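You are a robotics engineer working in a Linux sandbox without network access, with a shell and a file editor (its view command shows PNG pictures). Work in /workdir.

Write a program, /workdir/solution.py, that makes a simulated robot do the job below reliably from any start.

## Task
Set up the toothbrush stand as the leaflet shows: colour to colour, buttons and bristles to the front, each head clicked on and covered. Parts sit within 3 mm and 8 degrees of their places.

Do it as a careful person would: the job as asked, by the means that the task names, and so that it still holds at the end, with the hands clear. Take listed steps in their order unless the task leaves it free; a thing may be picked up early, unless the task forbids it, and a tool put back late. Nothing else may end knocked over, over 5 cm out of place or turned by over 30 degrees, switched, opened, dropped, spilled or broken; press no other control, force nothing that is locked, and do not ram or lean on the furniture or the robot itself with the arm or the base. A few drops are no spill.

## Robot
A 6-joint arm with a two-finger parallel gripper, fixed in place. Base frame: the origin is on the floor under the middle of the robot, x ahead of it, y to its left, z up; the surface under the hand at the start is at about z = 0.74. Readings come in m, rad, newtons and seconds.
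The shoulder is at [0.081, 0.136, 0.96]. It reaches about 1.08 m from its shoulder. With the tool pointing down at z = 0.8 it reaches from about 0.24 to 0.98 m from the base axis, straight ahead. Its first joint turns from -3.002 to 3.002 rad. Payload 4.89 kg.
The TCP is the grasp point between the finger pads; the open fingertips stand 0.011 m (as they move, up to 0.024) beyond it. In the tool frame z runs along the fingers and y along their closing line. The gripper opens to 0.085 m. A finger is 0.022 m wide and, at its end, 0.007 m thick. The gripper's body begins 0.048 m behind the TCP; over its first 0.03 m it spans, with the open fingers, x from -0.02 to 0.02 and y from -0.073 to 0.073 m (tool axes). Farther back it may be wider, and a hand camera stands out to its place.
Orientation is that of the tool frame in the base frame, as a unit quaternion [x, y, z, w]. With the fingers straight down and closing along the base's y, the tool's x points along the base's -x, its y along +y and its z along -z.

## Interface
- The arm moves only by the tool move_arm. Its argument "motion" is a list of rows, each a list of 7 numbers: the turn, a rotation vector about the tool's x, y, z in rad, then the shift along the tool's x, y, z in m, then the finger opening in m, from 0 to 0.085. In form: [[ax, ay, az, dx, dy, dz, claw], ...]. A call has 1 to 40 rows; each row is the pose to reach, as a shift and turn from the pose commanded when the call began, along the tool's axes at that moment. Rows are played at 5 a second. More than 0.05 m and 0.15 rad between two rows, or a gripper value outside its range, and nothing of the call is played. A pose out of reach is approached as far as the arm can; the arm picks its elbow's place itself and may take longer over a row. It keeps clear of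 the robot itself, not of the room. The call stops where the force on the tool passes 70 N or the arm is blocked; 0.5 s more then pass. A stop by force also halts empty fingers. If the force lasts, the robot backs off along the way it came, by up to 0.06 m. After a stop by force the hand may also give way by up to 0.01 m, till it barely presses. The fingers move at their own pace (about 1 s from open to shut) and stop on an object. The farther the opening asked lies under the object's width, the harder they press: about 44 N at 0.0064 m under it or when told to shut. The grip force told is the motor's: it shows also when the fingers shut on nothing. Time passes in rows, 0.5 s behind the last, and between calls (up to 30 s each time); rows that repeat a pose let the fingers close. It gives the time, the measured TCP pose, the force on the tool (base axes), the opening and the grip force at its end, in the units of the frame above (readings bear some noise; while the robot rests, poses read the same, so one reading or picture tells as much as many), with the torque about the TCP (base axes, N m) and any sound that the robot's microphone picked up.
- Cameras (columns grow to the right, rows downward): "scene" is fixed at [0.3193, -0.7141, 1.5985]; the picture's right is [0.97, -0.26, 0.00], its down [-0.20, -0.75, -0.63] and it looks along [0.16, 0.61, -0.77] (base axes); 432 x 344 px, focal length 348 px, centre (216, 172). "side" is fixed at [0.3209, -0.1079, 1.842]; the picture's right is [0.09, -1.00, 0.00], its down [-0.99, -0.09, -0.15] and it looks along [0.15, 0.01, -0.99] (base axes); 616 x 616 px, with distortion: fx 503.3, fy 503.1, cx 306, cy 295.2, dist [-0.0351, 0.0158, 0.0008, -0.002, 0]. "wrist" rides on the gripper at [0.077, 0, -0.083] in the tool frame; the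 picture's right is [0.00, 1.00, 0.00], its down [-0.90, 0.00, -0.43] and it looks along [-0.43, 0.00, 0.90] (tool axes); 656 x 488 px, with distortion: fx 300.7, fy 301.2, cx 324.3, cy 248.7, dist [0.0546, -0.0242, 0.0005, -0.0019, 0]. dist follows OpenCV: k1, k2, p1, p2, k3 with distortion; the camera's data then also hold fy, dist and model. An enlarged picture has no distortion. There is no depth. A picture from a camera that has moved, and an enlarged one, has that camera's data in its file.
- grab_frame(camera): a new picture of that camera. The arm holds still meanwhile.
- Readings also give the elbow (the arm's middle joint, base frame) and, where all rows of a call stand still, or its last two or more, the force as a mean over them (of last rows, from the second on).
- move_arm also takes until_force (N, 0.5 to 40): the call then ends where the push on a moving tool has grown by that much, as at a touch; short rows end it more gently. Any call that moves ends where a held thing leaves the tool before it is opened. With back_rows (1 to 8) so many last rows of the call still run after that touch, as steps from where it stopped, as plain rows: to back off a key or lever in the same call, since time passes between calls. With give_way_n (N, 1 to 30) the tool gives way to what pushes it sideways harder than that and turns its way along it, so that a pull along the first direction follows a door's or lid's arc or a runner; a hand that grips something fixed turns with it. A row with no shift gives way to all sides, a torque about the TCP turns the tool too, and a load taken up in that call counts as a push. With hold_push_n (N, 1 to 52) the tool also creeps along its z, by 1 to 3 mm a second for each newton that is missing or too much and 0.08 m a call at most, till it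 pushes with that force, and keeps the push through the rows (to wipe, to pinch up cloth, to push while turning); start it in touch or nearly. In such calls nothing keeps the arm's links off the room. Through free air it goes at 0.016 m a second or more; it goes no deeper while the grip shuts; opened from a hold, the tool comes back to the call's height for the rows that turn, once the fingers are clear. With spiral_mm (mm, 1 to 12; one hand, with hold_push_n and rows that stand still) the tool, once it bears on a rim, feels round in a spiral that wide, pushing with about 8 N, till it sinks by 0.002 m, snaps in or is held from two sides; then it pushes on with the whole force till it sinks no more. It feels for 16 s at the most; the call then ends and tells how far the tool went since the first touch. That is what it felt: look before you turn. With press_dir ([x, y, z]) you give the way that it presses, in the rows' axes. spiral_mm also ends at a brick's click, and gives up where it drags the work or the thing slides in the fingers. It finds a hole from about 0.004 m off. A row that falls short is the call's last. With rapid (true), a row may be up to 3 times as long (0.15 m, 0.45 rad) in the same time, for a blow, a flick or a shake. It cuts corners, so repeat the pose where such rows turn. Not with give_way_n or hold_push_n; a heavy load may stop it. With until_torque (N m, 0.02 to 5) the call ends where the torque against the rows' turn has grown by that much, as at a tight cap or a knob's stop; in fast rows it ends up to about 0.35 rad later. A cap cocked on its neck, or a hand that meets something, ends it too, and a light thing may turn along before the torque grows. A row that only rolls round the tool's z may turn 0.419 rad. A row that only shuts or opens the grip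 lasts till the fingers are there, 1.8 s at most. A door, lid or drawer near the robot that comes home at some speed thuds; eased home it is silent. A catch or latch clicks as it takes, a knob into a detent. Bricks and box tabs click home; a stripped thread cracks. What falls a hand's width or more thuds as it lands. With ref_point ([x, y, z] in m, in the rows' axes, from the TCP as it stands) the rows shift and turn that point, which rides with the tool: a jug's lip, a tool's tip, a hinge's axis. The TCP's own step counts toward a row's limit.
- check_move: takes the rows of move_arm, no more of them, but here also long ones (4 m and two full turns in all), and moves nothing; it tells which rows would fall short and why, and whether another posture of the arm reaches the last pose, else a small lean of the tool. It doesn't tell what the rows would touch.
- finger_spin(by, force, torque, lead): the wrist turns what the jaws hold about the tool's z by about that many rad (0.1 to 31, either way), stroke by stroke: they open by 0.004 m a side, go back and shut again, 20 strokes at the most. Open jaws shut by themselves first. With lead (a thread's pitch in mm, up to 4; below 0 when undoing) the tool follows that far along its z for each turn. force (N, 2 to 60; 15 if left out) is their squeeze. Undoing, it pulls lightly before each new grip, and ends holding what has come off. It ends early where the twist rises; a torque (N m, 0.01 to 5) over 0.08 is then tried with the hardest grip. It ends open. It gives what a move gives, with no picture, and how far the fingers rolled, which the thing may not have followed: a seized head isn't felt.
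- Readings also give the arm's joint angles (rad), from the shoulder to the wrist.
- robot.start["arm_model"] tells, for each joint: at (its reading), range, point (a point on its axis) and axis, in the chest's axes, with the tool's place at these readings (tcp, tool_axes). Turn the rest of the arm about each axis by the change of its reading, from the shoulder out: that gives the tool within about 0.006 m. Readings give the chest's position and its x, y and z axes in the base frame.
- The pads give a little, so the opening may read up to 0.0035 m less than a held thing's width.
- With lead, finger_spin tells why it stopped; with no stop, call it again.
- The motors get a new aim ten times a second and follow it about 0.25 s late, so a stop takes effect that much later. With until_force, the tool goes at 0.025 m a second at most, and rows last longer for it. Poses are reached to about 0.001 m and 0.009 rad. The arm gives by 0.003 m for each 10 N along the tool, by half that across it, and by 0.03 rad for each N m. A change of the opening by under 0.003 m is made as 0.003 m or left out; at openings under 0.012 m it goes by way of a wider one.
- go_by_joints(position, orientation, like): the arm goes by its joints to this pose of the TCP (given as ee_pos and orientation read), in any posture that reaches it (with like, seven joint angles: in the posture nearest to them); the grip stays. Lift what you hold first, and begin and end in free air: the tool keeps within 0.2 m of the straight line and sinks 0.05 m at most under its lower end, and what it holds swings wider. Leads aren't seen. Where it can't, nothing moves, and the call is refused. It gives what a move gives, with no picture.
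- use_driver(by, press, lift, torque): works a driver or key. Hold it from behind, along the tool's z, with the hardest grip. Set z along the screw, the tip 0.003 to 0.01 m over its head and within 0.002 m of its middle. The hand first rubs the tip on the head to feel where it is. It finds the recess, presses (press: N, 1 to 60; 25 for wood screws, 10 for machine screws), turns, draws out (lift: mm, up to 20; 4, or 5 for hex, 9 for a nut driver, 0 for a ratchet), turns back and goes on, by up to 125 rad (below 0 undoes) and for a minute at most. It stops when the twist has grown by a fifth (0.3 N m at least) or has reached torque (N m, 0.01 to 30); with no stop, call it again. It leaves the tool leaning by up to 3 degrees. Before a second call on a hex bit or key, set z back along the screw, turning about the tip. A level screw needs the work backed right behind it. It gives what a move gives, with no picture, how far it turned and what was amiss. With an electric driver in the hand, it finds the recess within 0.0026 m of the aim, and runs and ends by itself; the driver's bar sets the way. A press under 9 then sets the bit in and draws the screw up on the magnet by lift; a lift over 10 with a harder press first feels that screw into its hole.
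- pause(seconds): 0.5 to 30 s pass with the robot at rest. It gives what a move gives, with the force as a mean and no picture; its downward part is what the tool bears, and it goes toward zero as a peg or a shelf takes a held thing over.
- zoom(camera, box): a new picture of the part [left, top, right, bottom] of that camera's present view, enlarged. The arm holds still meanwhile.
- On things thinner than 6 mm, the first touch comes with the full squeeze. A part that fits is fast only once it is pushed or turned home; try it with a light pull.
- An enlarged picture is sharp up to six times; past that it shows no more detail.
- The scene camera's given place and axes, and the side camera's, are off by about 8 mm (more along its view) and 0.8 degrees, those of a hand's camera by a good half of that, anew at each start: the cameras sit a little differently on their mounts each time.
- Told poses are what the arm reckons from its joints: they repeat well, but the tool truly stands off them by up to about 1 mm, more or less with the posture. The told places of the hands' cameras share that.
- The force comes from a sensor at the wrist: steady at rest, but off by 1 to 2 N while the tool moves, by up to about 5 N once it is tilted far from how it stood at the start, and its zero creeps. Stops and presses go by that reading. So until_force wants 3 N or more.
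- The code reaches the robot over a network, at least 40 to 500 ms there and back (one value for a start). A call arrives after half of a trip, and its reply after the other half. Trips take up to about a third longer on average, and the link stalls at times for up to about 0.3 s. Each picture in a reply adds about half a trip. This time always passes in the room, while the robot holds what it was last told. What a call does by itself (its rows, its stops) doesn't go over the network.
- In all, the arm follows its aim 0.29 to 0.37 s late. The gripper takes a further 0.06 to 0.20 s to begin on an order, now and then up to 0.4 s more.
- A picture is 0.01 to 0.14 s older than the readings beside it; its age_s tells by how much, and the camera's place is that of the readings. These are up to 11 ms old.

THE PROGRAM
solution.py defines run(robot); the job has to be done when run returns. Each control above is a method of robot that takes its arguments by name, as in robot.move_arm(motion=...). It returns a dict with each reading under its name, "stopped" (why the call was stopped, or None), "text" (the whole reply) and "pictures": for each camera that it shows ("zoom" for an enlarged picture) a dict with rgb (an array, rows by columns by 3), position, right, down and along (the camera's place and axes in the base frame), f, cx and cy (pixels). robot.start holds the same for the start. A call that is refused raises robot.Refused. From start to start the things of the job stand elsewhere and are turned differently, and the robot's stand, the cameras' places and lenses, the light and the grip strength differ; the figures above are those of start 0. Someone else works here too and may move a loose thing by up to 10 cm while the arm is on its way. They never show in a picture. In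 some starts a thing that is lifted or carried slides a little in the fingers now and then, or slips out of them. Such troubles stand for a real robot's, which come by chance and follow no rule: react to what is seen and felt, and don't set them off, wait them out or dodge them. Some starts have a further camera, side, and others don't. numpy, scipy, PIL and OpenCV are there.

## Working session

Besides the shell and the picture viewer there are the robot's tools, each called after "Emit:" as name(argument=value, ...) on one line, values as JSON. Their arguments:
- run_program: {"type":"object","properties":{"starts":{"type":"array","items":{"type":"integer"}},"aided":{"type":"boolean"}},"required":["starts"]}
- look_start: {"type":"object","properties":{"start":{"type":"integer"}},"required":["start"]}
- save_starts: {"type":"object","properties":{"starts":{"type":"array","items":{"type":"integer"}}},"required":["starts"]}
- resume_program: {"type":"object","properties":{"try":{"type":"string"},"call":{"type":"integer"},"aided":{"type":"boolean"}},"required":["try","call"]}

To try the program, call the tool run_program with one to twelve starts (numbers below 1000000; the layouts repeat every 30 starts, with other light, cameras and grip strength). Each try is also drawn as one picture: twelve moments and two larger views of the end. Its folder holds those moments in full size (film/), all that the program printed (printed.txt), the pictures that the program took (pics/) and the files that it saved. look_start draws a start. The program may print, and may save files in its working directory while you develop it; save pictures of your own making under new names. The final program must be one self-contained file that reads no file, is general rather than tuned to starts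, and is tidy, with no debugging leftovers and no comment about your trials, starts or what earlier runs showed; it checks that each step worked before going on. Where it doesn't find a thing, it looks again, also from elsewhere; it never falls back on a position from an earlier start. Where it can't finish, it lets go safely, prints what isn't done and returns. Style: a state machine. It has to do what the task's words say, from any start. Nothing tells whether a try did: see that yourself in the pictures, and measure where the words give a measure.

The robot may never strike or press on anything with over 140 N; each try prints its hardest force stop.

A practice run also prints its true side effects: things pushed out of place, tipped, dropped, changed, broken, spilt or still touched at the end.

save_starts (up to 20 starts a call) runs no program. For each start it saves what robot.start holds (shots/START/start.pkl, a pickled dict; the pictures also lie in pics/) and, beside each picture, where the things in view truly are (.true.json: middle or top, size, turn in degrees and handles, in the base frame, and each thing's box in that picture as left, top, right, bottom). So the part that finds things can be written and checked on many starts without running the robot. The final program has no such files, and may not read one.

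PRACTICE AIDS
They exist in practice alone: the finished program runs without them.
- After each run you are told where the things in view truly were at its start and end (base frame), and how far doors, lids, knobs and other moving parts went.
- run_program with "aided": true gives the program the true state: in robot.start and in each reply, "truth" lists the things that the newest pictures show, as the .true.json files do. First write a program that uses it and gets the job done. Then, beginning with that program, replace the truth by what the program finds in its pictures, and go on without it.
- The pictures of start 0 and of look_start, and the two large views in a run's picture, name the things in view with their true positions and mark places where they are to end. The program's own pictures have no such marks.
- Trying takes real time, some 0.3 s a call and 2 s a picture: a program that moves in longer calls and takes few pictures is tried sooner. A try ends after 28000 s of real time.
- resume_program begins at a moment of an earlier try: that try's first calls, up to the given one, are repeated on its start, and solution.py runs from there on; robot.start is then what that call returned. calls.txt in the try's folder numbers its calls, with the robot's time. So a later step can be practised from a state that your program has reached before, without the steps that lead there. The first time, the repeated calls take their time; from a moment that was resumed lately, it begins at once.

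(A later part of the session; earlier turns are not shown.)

Emit:
run_program(starts=[64,65,71,73,74,75,77,78], aided=true)

```text
start 64: the program ran to its end; ended at 949 s after 512 calls; force stops 0; side effects: none; picture: runs/028_start64/film.png
truly, at the start (base frame, m): toothbrush stand middle [0.697, -0.12, 0.754], turned -86.0 degrees; red toothbrush handle middle [0.591, 0.153, 0.818], turned -68.0 degrees; head cover middle [0.645, -0.3, 0.756], turned 97.0 degrees; yellow toothbrush handle middle [0.746, 0.104, 0.818], turned -147.0 degrees; head cover middle [0.511, -0.329, 0.756], turned -90.0 degrees; green toothbrush handle middle [0.704, 0.171, 0.818], turned -36.0 degrees; head cover middle [0.634, -0.357, 0.756], turned -98.0 degrees; blue toothbrush handle middle [0.622, 0.062, 0.818], turned -101.0 degrees; head cover middle [0.596, -0.499, 0.756], turned -105.0 degrees; rinse cup middle [0.542, -0.152, 0.779], turned -129.0 degrees; toothpaste tube middle [0.708, 0.328, 0.8], turned 133.0 degrees; floss pot middle [0.81, -0.259, 0.764], turned 20.0 degrees; rinse cup middle [0.813, -0.427, 0.779], turned -138.0 degrees; red brush head middle [0.738, -0.427, 0.786], turned -89.0 degrees; yellow brush head middle [0.736, -0.339, 0.786], turned -89.0 degrees; green brush head middle [0.739, -0.471, 0.786], turned -89.0 degrees
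truly, at the end (base frame, m): toothbrush stand middle [0.697, -0.121, 0.754], turned -86.0 degrees; red toothbrush handle middle [0.655, -0.039, 0.826], turned -86.0 degrees; head cover middle [0.656, -0.039, 0.941], turned 160.0 degrees; yellow toothbrush handle middle [0.658, -0.095, 0.826], turned -86.0 degrees; head cover middle [0.664, -0.151, 0.941], turned -41.0 degrees; green toothbrush handle middle [0.662, -0.151, 0.826], turned -85.0 degrees; head cover middle [0.66, -0.095, 0.941], turned -49.0 degrees; blue toothbrush handle middle [0.665, -0.207, 0.826], turned -87.0 degrees; head cover middle [0.667, -0.207, 0.942], turned -40.0 degrees; rinse cup middle [0.721, -0.031, 0.787], turned -110.0 degrees; toothpaste tube middle [0.726, -0.093, 0.808], turned 94.0 degrees; floss pot middle [0.728, -0.144, 0.772], turned -21.0 degrees; rinse cup middle [0.732, -0.206, 0.787], turned -119.0 degrees; red brush head middle [0.655, -0.039, 0.919], turned -86.0 degrees; yellow brush head middle [0.658, -0.095, 0.919], turned -85.0 degrees; green brush head middle [0.662, -0.151, 0.919], turned -86.0 degrees
carry: the arm was stopped (stopped in row 4: the held thing left the tool; the commanded pose is now the measured one)
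carry: the arm was stopped (stopped in row 5: the held thing left the tool; the commanded pose is now the measured one)
set_down: the spot for the red head isn't free
set_down: the arm was stopped (stopped in row 5: the held thing left the tool; the commanded pose is now the measured one)
The stand is set up.
pictures 175 real 1046 s

start 65: the program ran to its end; ended at 661 s after 340 calls; force stops 0; side effects: none; picture: runs/028_start65/film.png
truly, at the start (base frame, m): toothbrush stand middle [0.599, -0.03, 0.754], turned -90.0 degrees; red toothbrush handle middle [0.633, 0.216, 0.818], turned -67.0 degrees; head cover middle [0.467, -0.221, 0.756], turned -100.0 degrees; yellow toothbrush handle middle [0.662, 0.154, 0.818], turned -117.0 degrees; head cover middle [0.522, -0.262, 0.756], turned -35.0 degrees; green toothbrush handle middle [0.636, 0.29, 0.818], turned -50.0 degrees; head cover middle [0.524, -0.341, 0.756], turned -77.0 degrees; blue toothbrush handle middle [0.48, 0.103, 0.818], turned -72.0 degrees; head cover middle [0.46, -0.334, 0.756], turned -112.0 degrees; rinse cup middle [0.591, 0.378, 0.779], turned 134.0 degrees; toothpaste tube middle [0.721, -0.04, 0.8], turned 114.0 degrees; floss pot middle [0.572, -0.419, 0.764], turned 69.0 degrees; rinse cup middle [0.42, -0.064, 0.779], turned 49.0 degrees; red brush head middle [0.649, -0.292, 0.786], turned -116.0 degrees; yellow brush head middle [0.688, -0.213, 0.786], turned -116.0 degrees; green brush head middle [0.629, -0.331, 0.786], turned -116.0 degrees
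truly, at the end (base frame, m): toothbrush stand middle [0.599, -0.03, 0.754], turned -90.0 degrees; red toothbrush handle middle [0.562, 0.054, 0.826], turned -89.0 degrees; head cover middle [0.564, 0.054, 0.941], turned -159.0 degrees; yellow toothbrush handle middle [0.562, -0.002, 0.826], turned -90.0 degrees; head cover middle [0.563, -0.002, 0.941], turned 10.0 degrees; green toothbrush handle middle [0.563, -0.058, 0.826], turned -87.0 degrees; head cover middle [0.564, -0.059, 0.941], turned 60.0 degrees; blue toothbrush handle middle [0.563, -0.114, 0.826], turned -89.0 degrees; head cover middle [0.565, -0.114, 0.941], turned -52.0 degrees; rinse cup middle [0.63, -0.117, 0.787], turned 73.0 degrees; toothpaste tube middle [0.629, -0.004, 0.808], turned 91.0 degrees; floss pot middle [0.63, -0.054, 0.772], turned 92.0 degrees; rinse cup middle [0.629, 0.058, 0.787], turned 64.0 degrees; red brush head middle [0.562, 0.054, 0.919], turned -89.0 degrees; yellow brush head middle [0.562, -0.002, 0.919], turned -89.0 degrees; green brush head middle [0.563, -0.058, 0.919], turned -89.0 degrees
The stand is set up.
pictures 111 real 762 s

start 71: the program ran to its end; ended at 708 s after 348 calls; force stops 0; side effects: none; picture: runs/028_start71/film.png
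truly, at the start (base frame, m): toothbrush stand middle [0.678, -0.099, 0.754], turned -77.0 degrees; red toothbrush handle middle [0.5, 0.138, 0.818], turned -77.0 degrees; head cover middle [0.513, -0.226, 0.756], turned -62.0 degrees; yellow toothbrush handle middle [0.6, 0.118, 0.818], turned -104.0 degrees; head cover middle [0.53, -0.36, 0.756], turned -87.0 degrees; green toothbrush handle middle [0.608, 0.19, 0.818], turned -104.0 degrees; head cover middle [0.565, -0.409, 0.756], turned -63.0 degrees; blue toothbrush handle middle [0.55, 0.08, 0.818], turned -98.0 degrees; head cover middle [0.55, -0.468, 0.756], turned -65.0 degrees; rinse cup middle [0.52, -0.033, 0.779], turned 118.0 degrees; toothpaste tube middle [0.717, 0.071, 0.8], turned -175.0 degrees; floss pot middle [0.838, -0.495, 0.764], turned -14.0 degrees; rinse cup middle [0.76, -0.423, 0.779], turned -60.0 degrees; red brush head middle [0.647, -0.448, 0.786], turned -99.0 degrees; yellow brush head middle [0.66, -0.361, 0.786], turned -99.0 degrees; green brush head middle [0.64, -0.491, 0.786], turned -99.0 degrees
truly, at the end (base frame, m): toothbrush stand middle [0.678, -0.099, 0.754], turned -77.0 degrees; red toothbrush handle middle [0.623, -0.026, 0.826], turned -77.0 degrees; head cover middle [0.625, -0.026, 0.941], turned -4.0 degrees; yellow toothbrush handle middle [0.636, -0.081, 0.826], turned -77.0 degrees; head cover middle [0.637, -0.08, 0.941], turned -44.0 degrees; green toothbrush handle middle [0.649, -0.135, 0.826], turned -78.0 degrees; head cover middle [0.65, -0.135, 0.941], turned -20.0 degrees; blue toothbrush handle middle [0.662, -0.189, 0.826], turned -77.0 degrees; head cover middle [0.663, -0.189, 0.942], turned 8.0 degrees; rinse cup middle [0.687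, -0.006, 0.787], turned 157.0 degrees; toothpaste tube middle [0.701, -0.067, 0.808], turned 104.0 degrees; floss pot middle [0.714, -0.116, 0.772], turned -16.0 degrees; rinse cup middle [0.727, -0.178, 0.787], turned -47.0 degrees; red brush head middle [0.623, -0.026, 0.919], turned -77.0 degrees; yellow brush head middle [0.636, -0.081, 0.919], turned -77.0 degrees; green brush head middle [0.649, -0.135, 0.919], turned -76.0 degrees
The stand is set up.
pictures 112 real 818 s

start 73: the program ran to its end; ended at 719 s after 358 calls; force stops 0; side effects: none; picture: runs/028_start73/film.png
truly, at the start (base frame, m): toothbrush stand middle [0.67, 0.003, 0.754], turned -93.0 degrees; red toothbrush handle middle [0.613, 0.271, 0.818], turned -94.0 degrees; head cover middle [0.566, -0.196, 0.756], turned 21.0 degrees; yellow toothbrush handle middle [0.814, 0.204, 0.818], turned -144.0 degrees; head cover middle [0.683, -0.183, 0.756], turned -76.0 degrees; green toothbrush handle middle [0.756, 0.34, 0.818], turned -56.0 degrees; head cover middle [0.618, -0.274, 0.756], turned -121.0 degrees; blue toothbrush handle middle [0.559, 0.102, 0.818], turned -79.0 degrees; head cover middle [0.624, -0.406, 0.756], turned -96.0 degrees; rinse cup middle [0.902, -0.017, 0.779], turned -60.0 degrees; toothpaste tube middle [0.819, 0.004, 0.8], turned 21.0 degrees; floss pot middle [0.826, -0.438, 0.764], turned -100.0 degrees; rinse cup middle [0.698, -0.255, 0.779], turned 135.0 degrees; red brush head middle [0.791, -0.286, 0.786], turned -86.0 degrees; yellow brush head middle [0.784, -0.199, 0.786], turned -86.0 degrees; green brush head middle [0.794, -0.33, 0.786], turned -86.0 degrees
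truly, at the end (base frame, m): toothbrush stand middle [0.67, 0.003, 0.754], turned -93.0 degrees; red toothbrush handle middle [0.637, 0.089, 0.826], turned -94.0 degrees; head cover middle [0.636, 0.034, 0.941], turned 17.0 degrees; yellow toothbrush handle middle [0.634, 0.033, 0.826], turned -93.0 degrees; head cover middle [0.639, 0.088, 0.941], turned -108.0 degrees; green toothbrush handle middle [0.632, -0.024, 0.826], turned -93.0 degrees; head cover middle [0.634, -0.023, 0.942], turned -79.0 degrees; blue toothbrush handle middle [0.629, -0.08, 0.826], turned -94.0 degrees; head cover middle [0.631, -0.08, 0.941], turned -39.0 degrees; rinse cup middle [0.704, 0.09, 0.787], turned -48.0 degrees; toothpaste tube middle [0.701, 0.027, 0.808], turned -93.0 degrees; floss pot middle [0.699, -0.024, 0.772], turned -133.0 degrees; rinse cup middle [0.695, -0.086, 0.787], turned 162.0 degrees; red brush head middle [0.637, 0.089, 0.919], turned -92.0 degrees; yellow brush head middle [0.634, 0.033, 0.919], turned -92.0 degrees; green brush head middle [0.632, -0.024, 0.92], turned -92.0 degrees
approach: the cup isn't where it seemed to be
The stand is set up.
pictures 120 real 826 s

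start 74: the program ran to its end; ended at 797 s after 344 calls; force stops 0; side effects: none; picture: runs/028_start74/film.png
truly, at the start (base frame, m): toothbrush stand middle [0.727, -0.137, 0.754], turned -90.0 degrees; red toothbrush handle middle [0.551, -0.017, 0.818], turned -76.0 degrees; head cover middle [0.545, -0.278, 0.756], turned -106.0 degrees; yellow toothbrush handle middle [0.701, 0.046, 0.818], turned -102.0 degrees; head cover middle [0.597, -0.361, 0.756], turned 134.0 degrees; green toothbrush handle middle [0.755, 0.22, 0.818], turned -103.0 degrees; head cover middle [0.646, -0.433, 0.756], turned -63.0 degrees; blue toothbrush handle middle [0.603, 0.006, 0.818], turned -86.0 degrees; head cover middle [0.698, -0.496, 0.756], turned 153.0 degrees; rinse cup middle [0.775, 0.055, 0.779], turned -177.0 degrees; toothpaste tube middle [0.669, 0.111, 0.8], turned 126.0 degrees; floss pot middle [0.661, -0.363, 0.764], turned 6.0 degrees; rinse cup middle [0.592, -0.093, 0.779], turned 31.0 degrees; red brush head middle [0.792, -0.434, 0.786], turned -85.0 degrees; yellow brush head middle [0.785, -0.346, 0.786], turned -85.0 degrees; green brush head middle [0.796, -0.478, 0.786], turned -85.0 degrees
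truly, at the end (base frame, m): toothbrush stand middle [0.728, -0.137, 0.754], turned -90.0 degrees; red toothbrush handle middle [0.691, -0.053, 0.826], turned -89.0 degrees; head cover middle [0.692, -0.053, 0.941], turned 14.0 degrees; yellow toothbrush handle middle [0.691, -0.11, 0.826], turned -90.0 degrees; head cover middle [0.692, -0.11, 0.941], turned 180.0 degrees; green toothbrush handle middle [0.691, -0.165, 0.826], turned -90.0 degrees; head cover middle [0.693, -0.165, 0.941], turned -17.0 degrees; blue toothbrush handle middle [0.691, -0.221, 0.826], turned -90.0 degrees; head cover middle [0.693, -0.222, 0.941], turned -177.0 degrees; rinse cup middle [0.758, -0.225, 0.787], turned -177.0 degrees; toothpaste tube middle [0.758, -0.111, 0.808], turned 91.0 degrees; floss pot middle [0.758, -0.163, 0.772], turned -24.0 degrees; rinse cup middle [0.757, -0.049, 0.787], turned 46.0 degrees; red brush head middle [0.691, -0.053, 0.919], turned -88.0 degrees; yellow brush head middle [0.691, -0.11, 0.919], turned -89.0 degrees; green brush head middle [0.691, -0.165, 0.919], turned -88.0 degrees
The stand is set up.
pictures 112 real 879 s

start 75: the program ran to its end; ended at 699 s after 341 calls; force stops 0; side effects: none; picture: runs/028_start75/film.png
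truly, at the start (base frame, m): toothbrush stand middle [0.67, -0.075, 0.754], turned -97.0 degrees; red toothbrush handle middle [0.539, 0.212, 0.818], turned -64.0 degrees; head cover middle [0.626, -0.291, 0.756], turned -114.0 degrees; yellow toothbrush handle middle [0.664, 0.146, 0.818], turned -101.0 degrees; head cover middle [0.541, -0.186, 0.756], turned -86.0 degrees; green toothbrush handle middle [0.581, 0.278, 0.818], turned -87.0 degrees; head cover middle [0.558, -0.318, 0.756], turned 109.0 degrees; blue toothbrush handle middle [0.515, 0.146, 0.818], turned -79.0 degrees; head cover middle [0.571, -0.384, 0.756], turned -111.0 degrees; rinse cup middle [0.525, 0.031, 0.779], turned 137.0 degrees; toothpaste tube middle [0.732, 0.358, 0.8], turned 36.0 degrees; floss pot middle [0.504, -0.114, 0.764], turned -19.0 degrees; rinse cup middle [0.706, -0.493, 0.779], turned -148.0 degrees; red brush head middle [0.705, -0.337, 0.786], turned -105.0 degrees; yellow brush head middle [0.728, -0.252, 0.786], turned -105.0 degrees; green brush head middle [0.693, -0.379, 0.786], turned -105.0 degrees
truly, at the end (base frame, m): toothbrush stand middle [0.67, -0.075, 0.754], turned -97.0 degrees; red toothbrush handle middle [0.644, 0.013, 0.826], turned -96.0 degrees; head cover middle [0.638, -0.044, 0.941], turned -76.0 degrees; yellow toothbrush handle middle [0.637, -0.043, 0.826], turned -98.0 degrees; head cover middle [0.646, 0.012, 0.941], turned -78.0 degrees; green toothbrush handle middle [0.629, -0.099, 0.826], turned -98.0 degrees; head cover middle [0.631, -0.099, 0.942], turned 145.0 degrees; blue toothbrush handle middle [0.623, -0.155, 0.826], turned -98.0 degrees; head cover middle [0.625, -0.155, 0.942], turned -89.0 degrees; rinse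 cup middle [0.71, 0.008, 0.787], turned 145.0 degrees; toothpaste tube middle [0.703, -0.054, 0.808], turned -97.0 degrees; floss pot middle [0.696, -0.104, 0.772], turned -71.0 degrees; rinse cup middle [0.688, -0.167, 0.787], turned -125.0 degrees; red brush head middle [0.644, 0.013, 0.919], turned -97.0 degrees; yellow brush head middle [0.637, -0.043, 0.919], turned -96.0 degrees; green brush head middle [0.629, -0.099, 0.919], turned -97.0 degrees
The stand is set up.
pictures 111 real 810 s

start 77: the program ran to its end; ended at 795 s after 374 calls; force stops 0; side effects: none; picture: runs/028_start77/film.png
truly, at the start (base frame, m): toothbrush stand middle [0.554, 0.045, 0.754], turned 12.0 degrees; red toothbrush handle middle [0.431, 0.342, 0.818], turned -92.0 degrees; head cover middle [0.379, -0.106, 0.756], turned -26.0 degrees; yellow toothbrush handle middle [0.473, 0.198, 0.818], turned -128.0 degrees; head cover middle [0.348, -0.194, 0.756], turned -70.0 degrees; green toothbrush handle middle [0.379, 0.397, 0.818], turned -85.0 degrees; head cover middle [0.422, -0.194, 0.756], turned 179.0 degrees; blue toothbrush handle middle [0.498, 0.26, 0.818], turned -67.0 degrees; head cover middle [0.487, -0.261, 0.756], turned -59.0 degrees; rinse cup middle [0.564, 0.256, 0.779], turned -78.0 degrees; toothpaste tube middle [0.535, 0.376, 0.8], turned 150.0 degrees; floss pot middle [0.461, -0.412, 0.764], turned 132.0 degrees; rinse cup middle [0.671, -0.108, 0.779], turned -97.0 degrees; red brush head middle [0.586, -0.275, 0.786], turned -97.0 degrees; yellow brush head middle [0.597, -0.188, 0.786], turned -97.0 degrees; green brush head middle [0.58, -0.318, 0.786], turned -97.0 degrees
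truly, at the end (base frame, m): toothbrush stand middle [0.554, 0.045, 0.754], turned 12.0 degrees; red toothbrush handle middle [0.48, -0.009, 0.826], turned 12.0 degrees; head cover middle [0.535, 0.003, 0.941], turned 45.0 degrees; yellow toothbrush handle middle [0.534, 0.002, 0.826], turned 11.0 degrees; head cover middle [0.644, 0.027, 0.941], turned -74.0 degrees; green toothbrush handle middle [0.59, 0.014, 0.826], turned 11.0 degrees; head cover middle [0.479, -0.008, 0.941], turned 101.0 degrees; blue toothbrush handle middle [0.645, 0.025, 0.826], turned 12.0 degrees; head cover middle [0.59, 0.015, 0.942], turned 148.0 degrees; rinse cup middle [0.634, 0.092, 0.787], turned -36.0 degrees; toothpaste tube middle [0.523, 0.069, 0.808], turned -168.0 degrees; floss pot middle [0.573, 0.078, 0.772], turned -171.0 degrees; rinse cup middle [0.462, 0.056, 0.787], turned -85.0 degrees; red brush head middle [0.48, -0.009, 0.919], turned 13.0 degrees; yellow brush head middle [0.534, 0.002, 0.919], turned 12.0 degrees; green brush head middle [0.59, 0.014, 0.92], turned 14.0 degrees
grasp: the fingers didn't shut on the cover
The stand is set up.
pictures 122 real 858 s

start 78: the program ran to its end; ended at 1005 s after 496 calls; force stops 0; side effects: none; picture: runs/028_start78/film.png
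truly, at the start (base frame, m): toothbrush stand middle [0.62, -0.162, 0.754], turned 89.0 degrees; red toothbrush handle middle [0.635, 0.091, 0.818], turned -69.0 degrees; head cover middle [0.655, -0.351, 0.756], turned -63.0 degrees; yellow toothbrush handle middle [0.635, 0.031, 0.818], turned -85.0 degrees; head cover middle [0.576, -0.373, 0.756], turned 84.0 degrees; green toothbrush handle middle [0.56, 0.204, 0.818], turned -58.0 degrees; head cover middle [0.568, -0.426, 0.756], turned -61.0 degrees; blue toothbrush handle middle [0.58, 0.091, 0.818], turned -114.0 degrees; head cover middle [0.532, -0.482, 0.756], turned -88.0 degrees; rinse cup middle [0.788, 0.221, 0.779], turned -146.0 degrees; toothpaste tube middle [0.846, -0.129, 0.8], turned 92.0 degrees; floss pot middle [0.508, -0.124, 0.764], turned 118.0 degrees; rinse cup middle [0.758, -0.17, 0.779], turned -143.0 degrees; red brush head middle [0.775, -0.431, 0.786], turned -55.0 degrees; yellow brush head middle [0.725, -0.358, 0.786], turned -55.0 degrees; green brush head middle [0.8, -0.467, 0.786], turned -55.0 degrees
truly, at the end (base frame, m): toothbrush stand middle [0.62, -0.162, 0.754], turned 89.0 degrees; red toothbrush handle middle [0.657, -0.246, 0.826], turned 90.0 degrees; head cover middle [0.655, -0.246, 0.941], turned -19.0 degrees; yellow toothbrush handle middle [0.657, -0.19, 0.826], turned 90.0 degrees; head cover middle [0.657, -0.078, 0.941], turned -123.0 degrees; green toothbrush handle middle [0.658, -0.135, 0.826], turned 85.0 degrees; head cover middle [0.656, -0.19, 0.941], turned -32.0 degrees; blue toothbrush handle middle [0.659, -0.078, 0.826], turned 88.0 degrees; head cover middle [0.656, -0.135, 0.941], turned -74.0 degrees; rinse cup middle [0.591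, -0.073, 0.787], turned -162.0 degrees; toothpaste tube middle [0.59, -0.186, 0.808], turned 89.0 degrees; floss pot middle [0.59, -0.137, 0.772], turned 28.0 degrees; rinse cup middle [0.589, -0.249, 0.787], turned -159.0 degrees; red brush head middle [0.657, -0.246, 0.919], turned 89.0 degrees; yellow brush head middle [0.657, -0.19, 0.919], turned 91.0 degrees; green brush head middle [0.658, -0.135, 0.919], turned 90.0 degrees
carry: the arm was stopped (stopped in row 5: the held thing left the tool; the commanded pose is now the measured one)
aim: the yellow head doesn't sit well in the fingers
carry: the arm was stopped (stopped in row 11: the held thing left the tool; the commanded pose is now the measured one)
The stand is set up.
pictures 159 real 1100 s
```

```bash
cd /workdir; grep -H "!! TEXT" runs/028*/dbg.txt | cut -c1-160; for s in 77; do n=$(grep -n "TROUBLE" runs/028_start$s/dbg.txt | head -1 | cut -d: -f1); sed -n "$((n-14)),$((n+3))p" runs/028_start$s/dbg.txt | cut -c1-220; done; echo; grep -n "TROUBLE\|TRUE.*tilt\|== SET_DOWN\|examine.*share 0.[6-9]\|bare" runs/028_start64/dbg.txt | cut -c1-200
```

```text
[284]    play 20  [ 0.4218 -0.0837  1.0095] e [-0.9  1.3  0.6] F [-0.1, 0.1, 0.5] w 0.0371 g 0.0000  
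[285]    play 5  [ 0.3782 -0.1064  1.0077] e [-0.3  0.5  0.3] F [-0.3, 0.0, 0.6] w 0.0371 g 0.1000  
[286]    there? cup 0.6407
[286]    there? cover 0.9254
[286]    there? cover 0.9305
[286]    there? cover 0.9256
[286]    there? cover 0.9320
[286]    there? red head 0.6712
[287]    locate cover moved [0.2294 1.2598] at [ 0.3787 -0.1056] yaw 0.0 share 0.9098 111 colour 0.9155
[287] == GRASP cover on the red head t 586.6000
[288]    play 15 {'until_force': 6} [ 0.3785 -0.1054  0.8033] e [-0.2  0.2  0.1] F [-0.1, 0.1, 0.6] w 0.0371 g 0.0000  
[289]    play 8 {'until_force': 5} [ 0.3786 -0.1057  0.7689] e [-0.1 -0.1  0.1] F [-1.0, 0.3, 0.4] w 0.0371 g 0.1000  
[290]    play 2  [ 0.3787 -0.1058  0.769 ] e [ 0.  -0.2  0.2] F [-1.2, 0.0, 0.4] w 0.0212 g 0.0000  
[291]    play 2  [ 0.3787 -0.1058  0.769 ] e [ 0.  -0.2  0.2] F [-1.1, 0.0, 0.3] w 0.0180 g 0.0000  
[291] !! TROUBLE GRASP the fingers didn't shut on the cover
[291] == RECOVER cover on the red head t 603.0000
[292]    play 2  [ 0.3787 -0.1058  0.769 ] e [ 0.  -0.2  0.2] F [-1.0, -0.1, 0.5] w 0.0371 g 0.0000  
[292] == SURVEY cover on the red head t 604.8000

70:[45]    TRUE rinse cup [ 0.721 -0.03   0.84 ] -110.0000 {'tilt': 0, 'foot_top_z': [0.8, 0.879]}
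76:[47]    TRUE rinse cup [ 0.721 -0.03   0.825] -110.0000 {'tilt': 0, 'foot_top_z': [0.785, 0.864]}
87:[51]    TRUE rinse cup [ 0.721 -0.031  0.787] -110.0000 {'tilt': 0, 'foot_top_z': [0.748, 0.826]}
108:[60]    TRUE rinse cup [ 0.732 -0.207  0.84 ] -119.0000 {'tilt': 0, 'foot_top_z': [0.801, 0.879]}
114:[62]    TRUE rinse cup [ 0.733 -0.207  0.825] -119.0000 {'tilt': 1, 'foot_top_z': [0.786, 0.864]}
125:[66]    TRUE rinse cup [ 0.732 -0.206  0.787] -119.0000 {'tilt': 0, 'foot_top_z': [0.748, 0.826]}
147:[75]    TRUE floss pot [ 0.727 -0.144  0.826] -21.0000 {'tilt': 0, 'foot_top_z': [0.802, 0.85]}
153:[77]    TRUE floss pot [ 0.728 -0.144  0.81 ] -21.0000 {'tilt': 0, 'foot_top_z': [0.786, 0.834]}
164:[81]    TRUE floss pot [ 0.728 -0.144  0.772] -21.0000 {'tilt': 0, 'foot_top_z': [0.748, 0.796]}
186:[92]    TRUE toothpaste tube [ 0.724 -0.094  0.885] 94.0000 {'tilt': 0, 'foot_top_z': [0.825, 0.945]}
192:[94]    TRUE toothpaste tube [ 0.725 -0.093  0.847] 94.0000 {'tilt': 0, 'foot_top_z': [0.787, 0.907]}
203:[98]    TRUE toothpaste tube [ 0.726 -0.093  0.808] 94.0000 {'tilt': 0, 'foot_top_z': [0.748, 0.868]}
231:[110]    TRUE red toothbrush handle [ 0.654 -0.04   0.879] -85.0000 {'tilt': 0, 'foot_top_z': [0.801, 0.958]}
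237:[112]    TRUE red toothbrush handle [ 0.654 -0.039  0.865] -86.0000 {'tilt': 0, 'foot_top_z': [0.787, 0.944]}
249:[117]    TRUE red toothbrush handle [ 0.655 -0.039  0.826] -86.0000 {'tilt': 0, 'foot_top_z': [0.748, 0.905]}
277:[130]    TRUE yellow toothbrush handle [ 0.658 -0.094  0.88 ] -87.0000 {'tilt': 0, 'foot_top_z': [0.801, 0.958]}
283:[132]    TRUE yellow toothbrush handle [ 0.658 -0.095  0.865] -86.0000 {'tilt': 0, 'foot_top_z': [0.786, 0.943]}
295:[137]    TRUE yellow toothbrush handle [ 0.658 -0.095  0.826] -86.0000 {'tilt': 0, 'foot_top_z': [0.748, 0.905]}
322:[149] !! TROUBLE CARRY the arm was stopped (stopped in row 4: the held thing left the tool; the commanded pose is now the measured one)
329:[154]    TRUE green toothbrush handle [0.694 0.169 0.818] -41.0000 {'tilt': 0, 'foot_top_z': [0.74, 0.897]}
351:[170]    examine green handle lean 0 yaw 0 [0.6945 0.1688 0.8079] share 0.7739 308 colour 0.7768
376:[181]    TRUE green toothbrush handle [ 0.66  -0.151  0.881] -85.0000 {'tilt': 0, 'foot_top_z': [0.803, 0.96]}
382:[183]    TRUE green toothbrush handle [ 0.662 -0.151  0.864] -85.0000 {'tilt': 0, 'foot_top_z': [0.786, 0.943]}
394:[188]    TRUE green toothbrush handle [ 0.662 -0.151  0.826] -85.0000 {'tilt': 0, 'foot_top_z': [0.748, 0.905]}
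419:[199]    TRUE blue toothbrush handle [ 0.666 -0.207  0.88 ] -87.0000 {'tilt': 0, 'foot_top_z': [0.801, 0.958]}
425:[201]    TRUE blue toothbrush handle [ 0.665 -0.207  0.865] -87.0000 {'tilt': 0, 'foot_top_z': [0.786, 0.943]}
437:[206]    TRUE blue toothbrush handle [ 0.665 -0.207  0.826] -87.0000 {'tilt': 0, 'foot_top_z': [0.748, 0.905]}
464:[216] !! TROUBLE CARRY the arm was stopped (stopped in row 5: the held thing left the tool; the commanded pose is now the measured one)
470:[220]    TRUE red brush head [ 0.821 -0.376  0.746] 88.0000 {'tilt': 92, 'foot_top_z': [0.737, 0.756]}
493:[236]    examine red head lean 92 yaw 101 [ 0.8209 -0.3758  0.7477] share 0.8542 164 colour 0.9275
512:[242] == SET_DOWN red head t 445.8000
515:[244]    TRUE red brush head [0.631 0.15  0.796] 75.0000 {'tilt': 92, 'foot_top_z': [0.787, 0.804]}
517:[244]    bare? 131 [0.01 0.   0.   0.   0.   0.09 0.   0.52 0.22 1.  ]
518:[244] !! TROUBLE SET_DOWN the spot for the red head isn't free
520:[244] == SET_DOWN red head t 452.6000
523:[246]    TRUE red brush head [0.63  0.19  0.797] 75.0000 {'tilt': 92, 'foot_top_z': [0.789, 0.806]}
525:[246]    bare? 127 [0.   0.   0.   0.   0.   0.06 0.   0.63 0.07 1.  ]
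534:[253]    TRUE red brush head [0.63  0.191 0.746] 88.0000 {'tilt': 92, 'foot_top_z': [0.737, 0.756]}
562:[279]    examine red head lean 92 yaw 101 [0.6302 0.1911 0.7477] share 0.7487 146 colour 0.7615
579:[285] == SET_DOWN red head t 531.6000
582:[286] !! TROUBLE SET_DOWN the arm was stopped (stopped in row 5: the held thing left the tool; the commanded pose is now the measured one)
589:[291]    TRUE red brush head [0.638 0.189 0.746] 89.0000 {'tilt': 92, 'foot_top_z': [0.737, 0.756]}
618:[318]    examine red head lean 91 yaw 102 [0.6381 0.1892 0.7476] share 0.8980 176 colour 0.7648
635:[324] == SET_DOWN red head t 609.8000
638:[326]    TRUE red brush head [0.631 0.17  0.828] -175.0000 {'tilt': 1, 'foot_top_z': [0.791, 0.864]}
640:[326]    bare? 289 [0.   0.   0.   0.   0.   0.   0.   0.24 0.38 1.  ]
648:[332]    TRUE red brush head [0.63  0.171 0.776] -175.0000 {'tilt': 0, 'foot_top_z': [0.74, 0.812]}
650:[334]    examine red head lean 0 yaw 0 [0.6303 0.1709 0.7759] share 0.9400 141 colour 0.6400
685:[350]    TRUE red brush head [ 0.654 -0.04   0.974] -86.0000 {'tilt': 0, 'foot_top_z': [0.938, 1.01]}
691:[352]    TRUE red brush head [ 0.655 -0.039  0.959] -86.0000 {'tilt': 0, 'foot_top_z': [0.923, 0.995]}
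713:[366]    TRUE red brush head [ 0.655 -0.039  0.919] -86.0000 {'tilt': 0, 'foot_top_z': [0.883, 0.955]}
741:[377]    TRUE yellow brush head [ 0.657 -0.096  0.974] -85.0000 {'tilt': 0, 'foot_top_z': [0.938, 1.01]}
747:[379]    TRUE yellow brush head [ 0.658 -0.095  0.96 ] -85.0000 {'tilt': 0, 'foot_top_z': [0.924, 0.996]}
768:[392]    TRUE yellow brush head [ 0.658 -0.095  0.919] -85.0000 {'tilt': 0, 'foot_top_z': [0.883, 0.955]}
793:[403]    TRUE green brush head [ 0.662 -0.151  0.973] -86.0000 {'tilt': 1, 'foot_top_z': [0.937, 1.009]}
799:[405]    TRUE green brush head [ 0.661 -0.151  0.96 ] -86.0000 {'tilt': 0, 'foot_top_z': [0.924, 0.996]}
820:[418]    TRUE green brush head [ 0.662 -0.151  0.919] -86.0000 {'tilt': 0, 'foot_top_z': [0.883, 0.955]}
896:[455]    TRUE head cover [ 0.657 -0.039  1.005] 160.0000 {'tilt': 0, 'foot_top_z': [0.988, 1.021]}
902:[457]    TRUE head cover [ 0.656 -0.039  0.99 ] 160.0000 {'tilt': 0, 'foot_top_z': [0.973, 1.006]}
913:[461]    TRUE head cover [ 0.656 -0.039  0.941] 160.0000 {'tilt': 1, 'foot_top_z': [0.925, 0.958]}
936:[470]    TRUE head cover [ 0.66  -0.094  1.004] -49.0000 {'tilt': 0, 'foot_top_z': [0.987, 1.02]}
942:[472]    TRUE head cover [ 0.66  -0.095  0.989] -49.0000 {'tilt': 0, 'foot_top_z': [0.973, 1.006]}
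953:[476]    TRUE head cover [ 0.66  -0.095  0.941] -49.0000 {'tilt': 0, 'foot_top_z': [0.925, 0.958]}
974:[485]    TRUE head cover [ 0.664 -0.151  1.004] -41.0000 {'tilt': 0, 'foot_top_z': [0.988, 1.021]}
980:[487]    TRUE head cover [ 0.663 -0.15   0.989] -41.0000 {'tilt': 0, 'foot_top_z': [0.973, 1.006]}
991:[491]    TRUE head cover [ 0.664 -0.151  0.941] -41.0000 {'tilt': 1, 'foot_top_z': [0.925, 0.958]}
1010:[500]    TRUE head cover [ 0.666 -0.207  1.004] -41.0000 {'tilt': 0, 'foot_top_z': [0.988, 1.021]}
1016:[502]    TRUE head cover [ 0.666 -0.207  0.99 ] -41.0000 {'tilt': 0, 'foot_top_z': [0.973, 1.006]}
1027:[506]    TRUE head cover [ 0.667 -0.207  0.942] -40.0000 {'tilt': 1, 'foot_top_z': [0.925, 0.958]}
```

```bash
cd /workdir && grep -n "TROUBLE\|TRUE.*tilt\|== SET_DOWN\|examine.*share 0.[6-9]\|bare" runs/028_start78/dbg.txt | cut -c1-200; n=$(grep -n "doesn't sit" runs/028_start78/dbg.txt | head -1 | cut -d: -f1); sed -n "$((n-12)),$((n+22))p" runs/028_start78/dbg.txt | cut -c1-240; grep "VERIFY.*off" runs/028*/dbg.txt | awk '{for(i=1;i<=NF;i++){if($i=="off")o=$(i+1); if($i=="angle")a=$(i+1)}; if(o>1.5||a>3.5)print}' | cut -c1-160
```

```text
71:[45]    TRUE rinse cup [ 0.589 -0.249  0.84 ] -159.0000 {'tilt': 0, 'foot_top_z': [0.801, 0.88]}
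77:[47]    TRUE rinse cup [ 0.59  -0.249  0.825] -159.0000 {'tilt': 0, 'foot_top_z': [0.786, 0.864]}
88:[51]    TRUE rinse cup [ 0.589 -0.249  0.787] -159.0000 {'tilt': 0, 'foot_top_z': [0.748, 0.826]}
107:[60]    TRUE rinse cup [ 0.591 -0.073  0.84 ] -161.0000 {'tilt': 0, 'foot_top_z': [0.801, 0.879]}
113:[62]    TRUE rinse cup [ 0.591 -0.073  0.826] -162.0000 {'tilt': 0, 'foot_top_z': [0.786, 0.865]}
124:[66]    TRUE rinse cup [ 0.591 -0.073  0.787] -162.0000 {'tilt': 0, 'foot_top_z': [0.748, 0.826]}
145:[75]    TRUE floss pot [ 0.59  -0.136  0.825] 28.0000 {'tilt': 0, 'foot_top_z': [0.801, 0.849]}
151:[77]    TRUE floss pot [ 0.59  -0.137  0.81 ] 28.0000 {'tilt': 1, 'foot_top_z': [0.786, 0.834]}
162:[81]    TRUE floss pot [ 0.59  -0.137  0.772] 28.0000 {'tilt': 0, 'foot_top_z': [0.748, 0.796]}
182:[92]    TRUE toothpaste tube [ 0.59  -0.186  0.86 ] 89.0000 {'tilt': 0, 'foot_top_z': [0.8, 0.92]}
188:[94]    TRUE toothpaste tube [ 0.59  -0.186  0.846] 89.0000 {'tilt': 0, 'foot_top_z': [0.786, 0.907]}
199:[98]    TRUE toothpaste tube [ 0.59  -0.185  0.808] 89.0000 {'tilt': 0, 'foot_top_z': [0.748, 0.868]}
226:[111]    TRUE red toothbrush handle [ 0.655 -0.246  0.88 ] 89.0000 {'tilt': 0, 'foot_top_z': [0.802, 0.959]}
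232:[113]    TRUE red toothbrush handle [ 0.657 -0.246  0.865] 90.0000 {'tilt': 0, 'foot_top_z': [0.786, 0.943]}
244:[118]    TRUE red toothbrush handle [ 0.656 -0.246  0.826] 90.0000 {'tilt': 0, 'foot_top_z': [0.748, 0.905]}
273:[132]    TRUE yellow toothbrush handle [ 0.656 -0.189  0.879] 90.0000 {'tilt': 0, 'foot_top_z': [0.801, 0.958]}
279:[134]    TRUE yellow toothbrush handle [ 0.657 -0.19   0.865] 90.0000 {'tilt': 0, 'foot_top_z': [0.786, 0.943]}
292:[140]    TRUE yellow toothbrush handle [ 0.657 -0.19   0.826] 90.0000 {'tilt': 0, 'foot_top_z': [0.748, 0.905]}
317:[153]    TRUE green toothbrush handle [ 0.658 -0.134  0.879] 86.0000 {'tilt': 0, 'foot_top_z': [0.801, 0.958]}
323:[155]    TRUE green toothbrush handle [ 0.657 -0.133  0.864] 86.0000 {'tilt': 0, 'foot_top_z': [0.786, 0.943]}
335:[160]    TRUE green toothbrush handle [ 0.658 -0.135  0.826] 86.0000 {'tilt': 0, 'foot_top_z': [0.748, 0.905]}
361:[173]    TRUE blue toothbrush handle [ 0.659 -0.078  0.879] 88.0000 {'tilt': 0, 'foot_top_z': [0.8, 0.958]}
367:[175]    TRUE blue toothbrush handle [ 0.658 -0.078  0.865] 88.0000 {'tilt': 0, 'foot_top_z': [0.786, 0.943]}
379:[180]    TRUE blue toothbrush handle [ 0.659 -0.078  0.826] 88.0000 {'tilt': 0, 'foot_top_z': [0.748, 0.905]}
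410:[194] !! TROUBLE CARRY the arm was stopped (stopped in row 5: the held thing left the tool; the commanded pose is now the measured one)
416:[198]    TRUE red brush head [ 0.759 -0.248  0.776] 166.0000 {'tilt': 0, 'foot_top_z': [0.74, 0.812]}
436:[214]    examine red head lean 0 yaw 0 [ 0.7588 -0.2485  0.7755] share 0.9481 146 colour 0.7632
476:[230]    TRUE red brush head [ 0.657 -0.245  0.974] 90.0000 {'tilt': 0, 'foot_top_z': [0.938, 1.01]}
482:[232]    TRUE red brush head [ 0.656 -0.246  0.959] 89.0000 {'tilt': 0, 'foot_top_z': [0.923, 0.995]}
506:[248]    TRUE red brush head [ 0.656 -0.246  0.919] 89.0000 {'tilt': 0, 'foot_top_z': [0.883, 0.955]}
539:[263]    TRUE yellow brush head [ 0.643 -0.189  0.947] 90.0000 {'tilt': 3, 'foot_top_z': [0.91, 0.983]}
541:[263] !! TROUBLE AIM the yellow head doesn't sit well in the fingers
543:[263] == SET_DOWN yellow head t 536.2000
547:[266]    TRUE yellow brush head [0.644 0.111 0.826] -85.0000 {'tilt': 3, 'foot_top_z': [0.79, 0.863]}
549:[266]    bare? 286 [0.   0.   0.   0.   0.   0.   0.   0.01 0.89 1.  ]
558:[273]    TRUE yellow brush head [0.635 0.111 0.776] -86.0000 {'tilt': 0, 'foot_top_z': [0.74, 0.812]}
577:[289]    examine yellow head lean 0 yaw 0 [0.6348 0.11   0.776 ] share 0.9679 151 colour 0.7535
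606:[301]    TRUE yellow brush head [ 0.656 -0.19   0.974] 91.0000 {'tilt': 0, 'foot_top_z': [0.938, 1.01]}
612:[303]    TRUE yellow brush head [ 0.657 -0.189  0.959] 91.0000 {'tilt': 0, 'foot_top_z': [0.923, 0.995]}
633:[316]    TRUE yellow brush head [ 0.657 -0.19   0.919] 91.0000 {'tilt': 0, 'foot_top_z': [0.883, 0.955]}
665:[333]    TRUE green brush head [ 0.656 -0.135  0.973] 91.0000 {'tilt': 0, 'foot_top_z': [0.937, 1.009]}
671:[335]    TRUE green brush head [ 0.658 -0.134  0.959] 91.0000 {'tilt': 0, 'foot_top_z': [0.923, 0.995]}
693:[349]    TRUE green brush head [ 0.658 -0.135  0.919] 90.0000 {'tilt': 0, 'foot_top_z': [0.883, 0.955]}
776:[391]    TRUE head cover [ 0.655 -0.247  1.005] -19.0000 {'tilt': 0, 'foot_top_z': [0.988, 1.021]}
782:[393]    TRUE head cover [ 0.656 -0.247  0.99 ] -19.0000 {'tilt': 0, 'foot_top_z': [0.973, 1.006]}
793:[397]    TRUE head cover [ 0.655 -0.246  0.941] -19.0000 {'tilt': 2, 'foot_top_z': [0.924, 0.959]}
815:[405] !! TROUBLE CARRY the arm was stopped (stopped in row 11: the held thing left the tool; the commanded pose is now the measured one)
822:[410]    TRUE head cover [ 0.594 -0.448  0.752] 177.0000 {'tilt': 90, 'foot_top_z': [0.735, 0.769]}
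852:[431]    TRUE head cover [ 0.656 -0.19   1.004] -32.0000 {'tilt': 0, 'foot_top_z': [0.988, 1.021]}
858:[433]    TRUE head cover [ 0.656 -0.19   0.989] -32.0000 {'tilt': 0, 'foot_top_z': [0.973, 1.006]}
869:[437]    TRUE head cover [ 0.656 -0.19   0.941] -32.0000 {'tilt': 1, 'foot_top_z': [0.925, 0.958]}
888:[446]    TRUE head cover [ 0.656 -0.135  1.006] -74.0000 {'tilt': 0, 'foot_top_z': [0.989, 1.022]}
894:[448]    TRUE head cover [ 0.657 -0.135  0.99 ] -74.0000 {'tilt': 0, 'foot_top_z': [0.973, 1.006]}
905:[452]    TRUE head cover [ 0.656 -0.135  0.941] -74.0000 {'tilt': 3, 'foot_top_z': [0.924, 0.959]}
913:[456]    examine cover lean 90 yaw -3 [ 0.5937 -0.4481  0.7519] share 0.9650 248 colour 0.9217
916:[456]    examine cover lean 90 yaw -3 [ 0.5937 -0.4481  0.7519] share 0.9572 246 colour 0.9217
929:[463] == SET_DOWN cover on the blue head t 924.6000
932:[465]    TRUE head cover [ 0.63  -0.53   0.806] 177.0000 {'tilt': 0, 'foot_top_z': [0.79, 0.823]}
934:[465]    bare? 289 [0.   0.   0.   0.   0.   0.   0.   0.   0.99 1.  ]
942:[471]    TRUE head cover [ 0.631 -0.531  0.756] 177.0000 {'tilt': 0, 'foot_top_z': [0.74, 0.773]}
944:[473]    examine cover lean 0 yaw 0 [ 0.6305 -0.531   0.7562] share 0.9173 244 colour 0.8820
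949:[473]    examine cover lean 180 yaw 0 [ 0.6304 -0.531   0.7542] share 0.7195 295 colour 0.7130
965:[482]    TRUE head cover [ 0.659 -0.079  1.005] -123.0000 {'tilt': 0, 'foot_top_z': [0.989, 1.022]}
971:[484]    TRUE head cover [ 0.658 -0.078  0.989] -123.0000 {'tilt': 1, 'foot_top_z': [0.973, 1.006]}
982:[488]    TRUE head cover [ 0.657 -0.078  0.941] -123.0000 {'tilt': 4, 'foot_top_z': [0.924, 0.959]}
[256] == GRASP yellow head t 512.8000
[257]    play 12 {'until_force': 6} [ 0.7252 -0.359   0.8539] e [-0.1 -0.8  0.1] F [-0.2, -0.4, 0.1] w 0.0211 g 0.1000  
[258]    play 10 {'until_force': 5} [ 0.7259 -0.3582  0.812 ] e [ 0.6 -0.   0.1] F [-0.7, -0.7, 0.1] w 0.0211 g 0.0000  
[259]    play 2  [ 0.7259 -0.3583  0.8121] e [ 0.4 -0.1  0.1] F [-0.5, -0.7, 0.0] w 0.0109 g 43.7000  
[260]    play 6  [ 0.7252 -0.3581  0.849 ] e [-0.3  0.1  0. ] F [0.1, -0.7, -0.7] w 0.0109 g 43.4000  
[260] == CARRY yellow head t 527.1000
[260]    low [6, 6, 6, 6, 3, 3, 3, 3, 3, 3, 3, 3, 4, 7, 10, 12, 13, 17, 19, 19, 19, 20, 20]
[261]    play 20  [ 0.7695 -0.2121  0.8521] e [ 0.5  0.2 -0.4] F [0.0, -0.6, -0.4] w 0.0090 g 44.1000  
[262]    play 16  [ 0.6569 -0.1904  0.9998] e [ 0.7 -0.3 -0.3] F [0.2, -0.6, -0.1] w 0.0090 g 43.6000  
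[262] == AIM yellow head t 536.2000
[263]    TRUE yellow brush head [ 0.643 -0.189  0.947] 90.0000 {'tilt': 3, 'foot_top_z': [0.91, 0.983]}
[263]    held yellow head | foot [-0.5 -0.5 -0.5] turn [-0.2  0.2] share 0.37 27 | foot [  1.3  -1.3 -15.8] turn [-0.3 -0.4] share 0.41 32 | foot [-8.   0.1  7.4] turn [0.1 7.4] share 0.43 28
[263] !! TROUBLE AIM the yellow head doesn't sit well in the fingers
[263] == RECOVER yellow head t 536.2000
[263] == SET_DOWN yellow head t 536.2000
[263]    low False
[264]    play 22  [0.6385 0.0144 1.0133] e [ 0.2 -0.   0.3] F [0.1, -0.6, -0.1] w 0.0090 g 44.3000  
[265]    play 12  [0.6301 0.1105 0.8791] e [ 0.5 -0.4 -0.3] F [-0.1, -0.5, 0.3] w 0.0090 g 43.2000  
[266]    TRUE yellow brush head [0.644 0.111 0.826] -85.0000 {'tilt': 3, 'foot_top_z': [0.79, 0.863]}
[266]    held yellow head | foot [ 0.2  0.  -0.2] turn [-0.  -0.1] share 0.25 20 | foot [ 1.  -0.6 11.1] turn [ 0.  -0.2] share 0.20 13 | foot [ 8.6 -1.2  1.4] turn [-0.4 -6.3] share 0.57 50
[266]    bare? 286 [0.   0.   0.   0.   0.   0.   0.   0.01 0.89 1.  ]
[267]    play 4  [0.6295 0.1117 0.8472] e [0.  0.2 0.1] F [-0.1, -0.3, -0.2] w 0.0090 g 43.8000  
[268]    play 18 {'until_force': 4} [0.6296 0.1116 0.8308] e [ 0.1  0.1 25.7] F [-0.1, -0.3, 0.1] w 0.0090 g 43.9000 stopped in row 9: the force on the tool changed by 
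[269]    play 2  [0.6297 0.1116 0.8308] e [0.1 0.  0. ] F [-0.2, -0.3, -0.3] w 0.0203 g 0.0000  
[270]    play 4  [0.6296 0.1117 0.8753] e [0.  0.1 0.2] F [-0.2, -0.3, -0.7] w 0.0203 g 0.1000  
[270] == CHOOSE yellow head t 553.1000
[270] == SURVEY yellow head t 553.1000
[271]    play 3  [0.6294 0.1117 0.9474] e [-0.2  0.1 -0. ] F [0.1, -0.2, -0.5] w 0.0203 g 0.0000  
[272]    play 9  [ 0.4523 -0.0787  1.0802] e [-0.7  1.2  0.3] F [0.0, -0.8, -0.1] w 0.0850 g 0.0000  
[273]    TRUE yellow brush head [0.635 0.111 0.776] -86.0000 {'tilt': 0, 'foot_top_z': [0.74, 0.812]}
[274]    play 9  [ 0.3076 -0.3418  1.0799] e [-0.2  0.  -0. ] F [-0.3, -0.5, -0.6] w 0.0850 g 0.1000  
[276]    play 8  [ 0.5203 -0.4688  1.0803] e [ 0.1 -0.4  0.4] F [-0.5, -0.3, -0.2] w 0.0850 g 0.1000  
[278]    play 7  [ 0.6572 -0.2928  1.0809] e [-0.6  0.1  1. ] F [-0.1, -0.5, -0.2] w 0.0850 g 0.0000  
[280]    play 8  [ 0.718  -0.0506  1.0796] e [-0.2 -0.4 -0.3] F [-0.3, -0.8, -0.5] w 0.0850 g 0.1000  
[282]    play 9  [0.6571 0.2394 1.0808] e [-0.7 -0.   0.9] F [0.1, -0.6, -0.4] w 0.0850 g 0.1000  
runs/028_start64/dbg.txt:[461]    VERIFY cover on the red head off 2.0663 lean 0.3191 angle 0.3191 seated True
runs/028_start64/dbg.txt:[476]    VERIFY cover on the yellow head off 2.5058 lean 0.4412 angle 0.4412 seated True
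runs/028_start64/dbg.txt:[491]    VERIFY cover on the green head off 1.8921 lean 0.7132 angle 0.7132 seated True
runs/028_start64/dbg.txt:[506]    VERIFY cover on the blue head off 1.9754 lean 0.5734 angle 0.5734 seated True
runs/028_start65/dbg.txt:[287]    VERIFY cover on the red head off 1.8461 lean 1.6437 angle 1.6437 seated True
runs/028_start65/dbg.txt:[302]    VERIFY cover on the yellow head off 1.8250 lean 3.0174 angle 3.0174 seated True
runs/028_start65/dbg.txt:[319]    VERIFY cover on the green head off 1.7070 lean 0.5591 angle 0.5591 seated True
runs/028_start65/dbg.txt:[334]    VERIFY cover on the blue head off 1.9844 lean 2.7229 angle 2.7229 seated True
runs/028_start71/dbg.txt:[297]    VERIFY cover on the red head off 1.9921 lean 2.0236 angle 2.0236 seated True
runs/028_start71/dbg.txt:[312]    VERIFY cover on the yellow head off 2.0635 lean 0.4918 angle 0.4918 seated True
runs/028_start71/dbg.txt:[327]    VERIFY cover on the green head off 2.1857 lean 1.5760 angle 1.5760 seated True
runs/028_start71/dbg.txt:[342]    VERIFY cover on the blue head off 2.1015 lean 1.1362 angle 1.1362 seated True
runs/028_start73/dbg.txt:[307]    VERIFY cover on the red head off 1.7494 lean 0.1629 angle 0.1629 seated True
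runs/028_start73/dbg.txt:[322]    VERIFY cover on the yellow head off 1.8773 lean 1.1915 angle 1.1915 seated True
runs/028_start73/dbg.txt:[337]    VERIFY cover on the green head off 1.9498 lean 0.7363 angle 0.7363 seated True
runs/028_start73/dbg.txt:[352]    VERIFY cover on the blue head off 1.6473 lean 3.7340 angle 3.7340 seated True
runs/028_start74/dbg.txt:[293]    VERIFY cover on the red head off 1.7930 lean 0.7811 angle 0.7811 seated True
runs/028_start74/dbg.txt:[323]    VERIFY cover on the green head off 1.9532 lean 0.1043 angle 0.1043 seated True
runs/028_start74/dbg.txt:[338]    VERIFY cover on the blue head off 1.7955 lean 0.4685 angle 0.4685 seated True
runs/028_start75/dbg.txt:[290]    VERIFY cover on the red head off 1.7079 lean 0.8192 angle 0.8192 seated True
runs/028_start75/dbg.txt:[305]    VERIFY cover on the yellow head off 2.0220 lean 0.2487 angle 0.2487 seated True
runs/028_start75/dbg.txt:[320]    VERIFY cover on the green head off 1.8016 lean 0.2473 angle 0.2473 seated True
runs/028_start75/dbg.txt:[335]    VERIFY cover on the blue head off 2.0865 lean 2.7943 angle 2.7943 seated True
runs/028_start77/dbg.txt:[322]    VERIFY cover on the red head off 1.7985 lean 3.4158 angle 3.4158 seated True
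runs/028_start77/dbg.txt:[353]    VERIFY cover on the green head off 2.1349 lean 2.4326 angle 2.4326 seated True
runs/028_start78/dbg.txt:[452]    VERIFY cover on the green head off 1.6049 lean 3.0323 angle 3.0323 seated True
runs/028_start78/dbg.txt:[488]    VERIFY cover on the blue head off 1.4121 lean 4.4133 angle 4.4133 seated True
```

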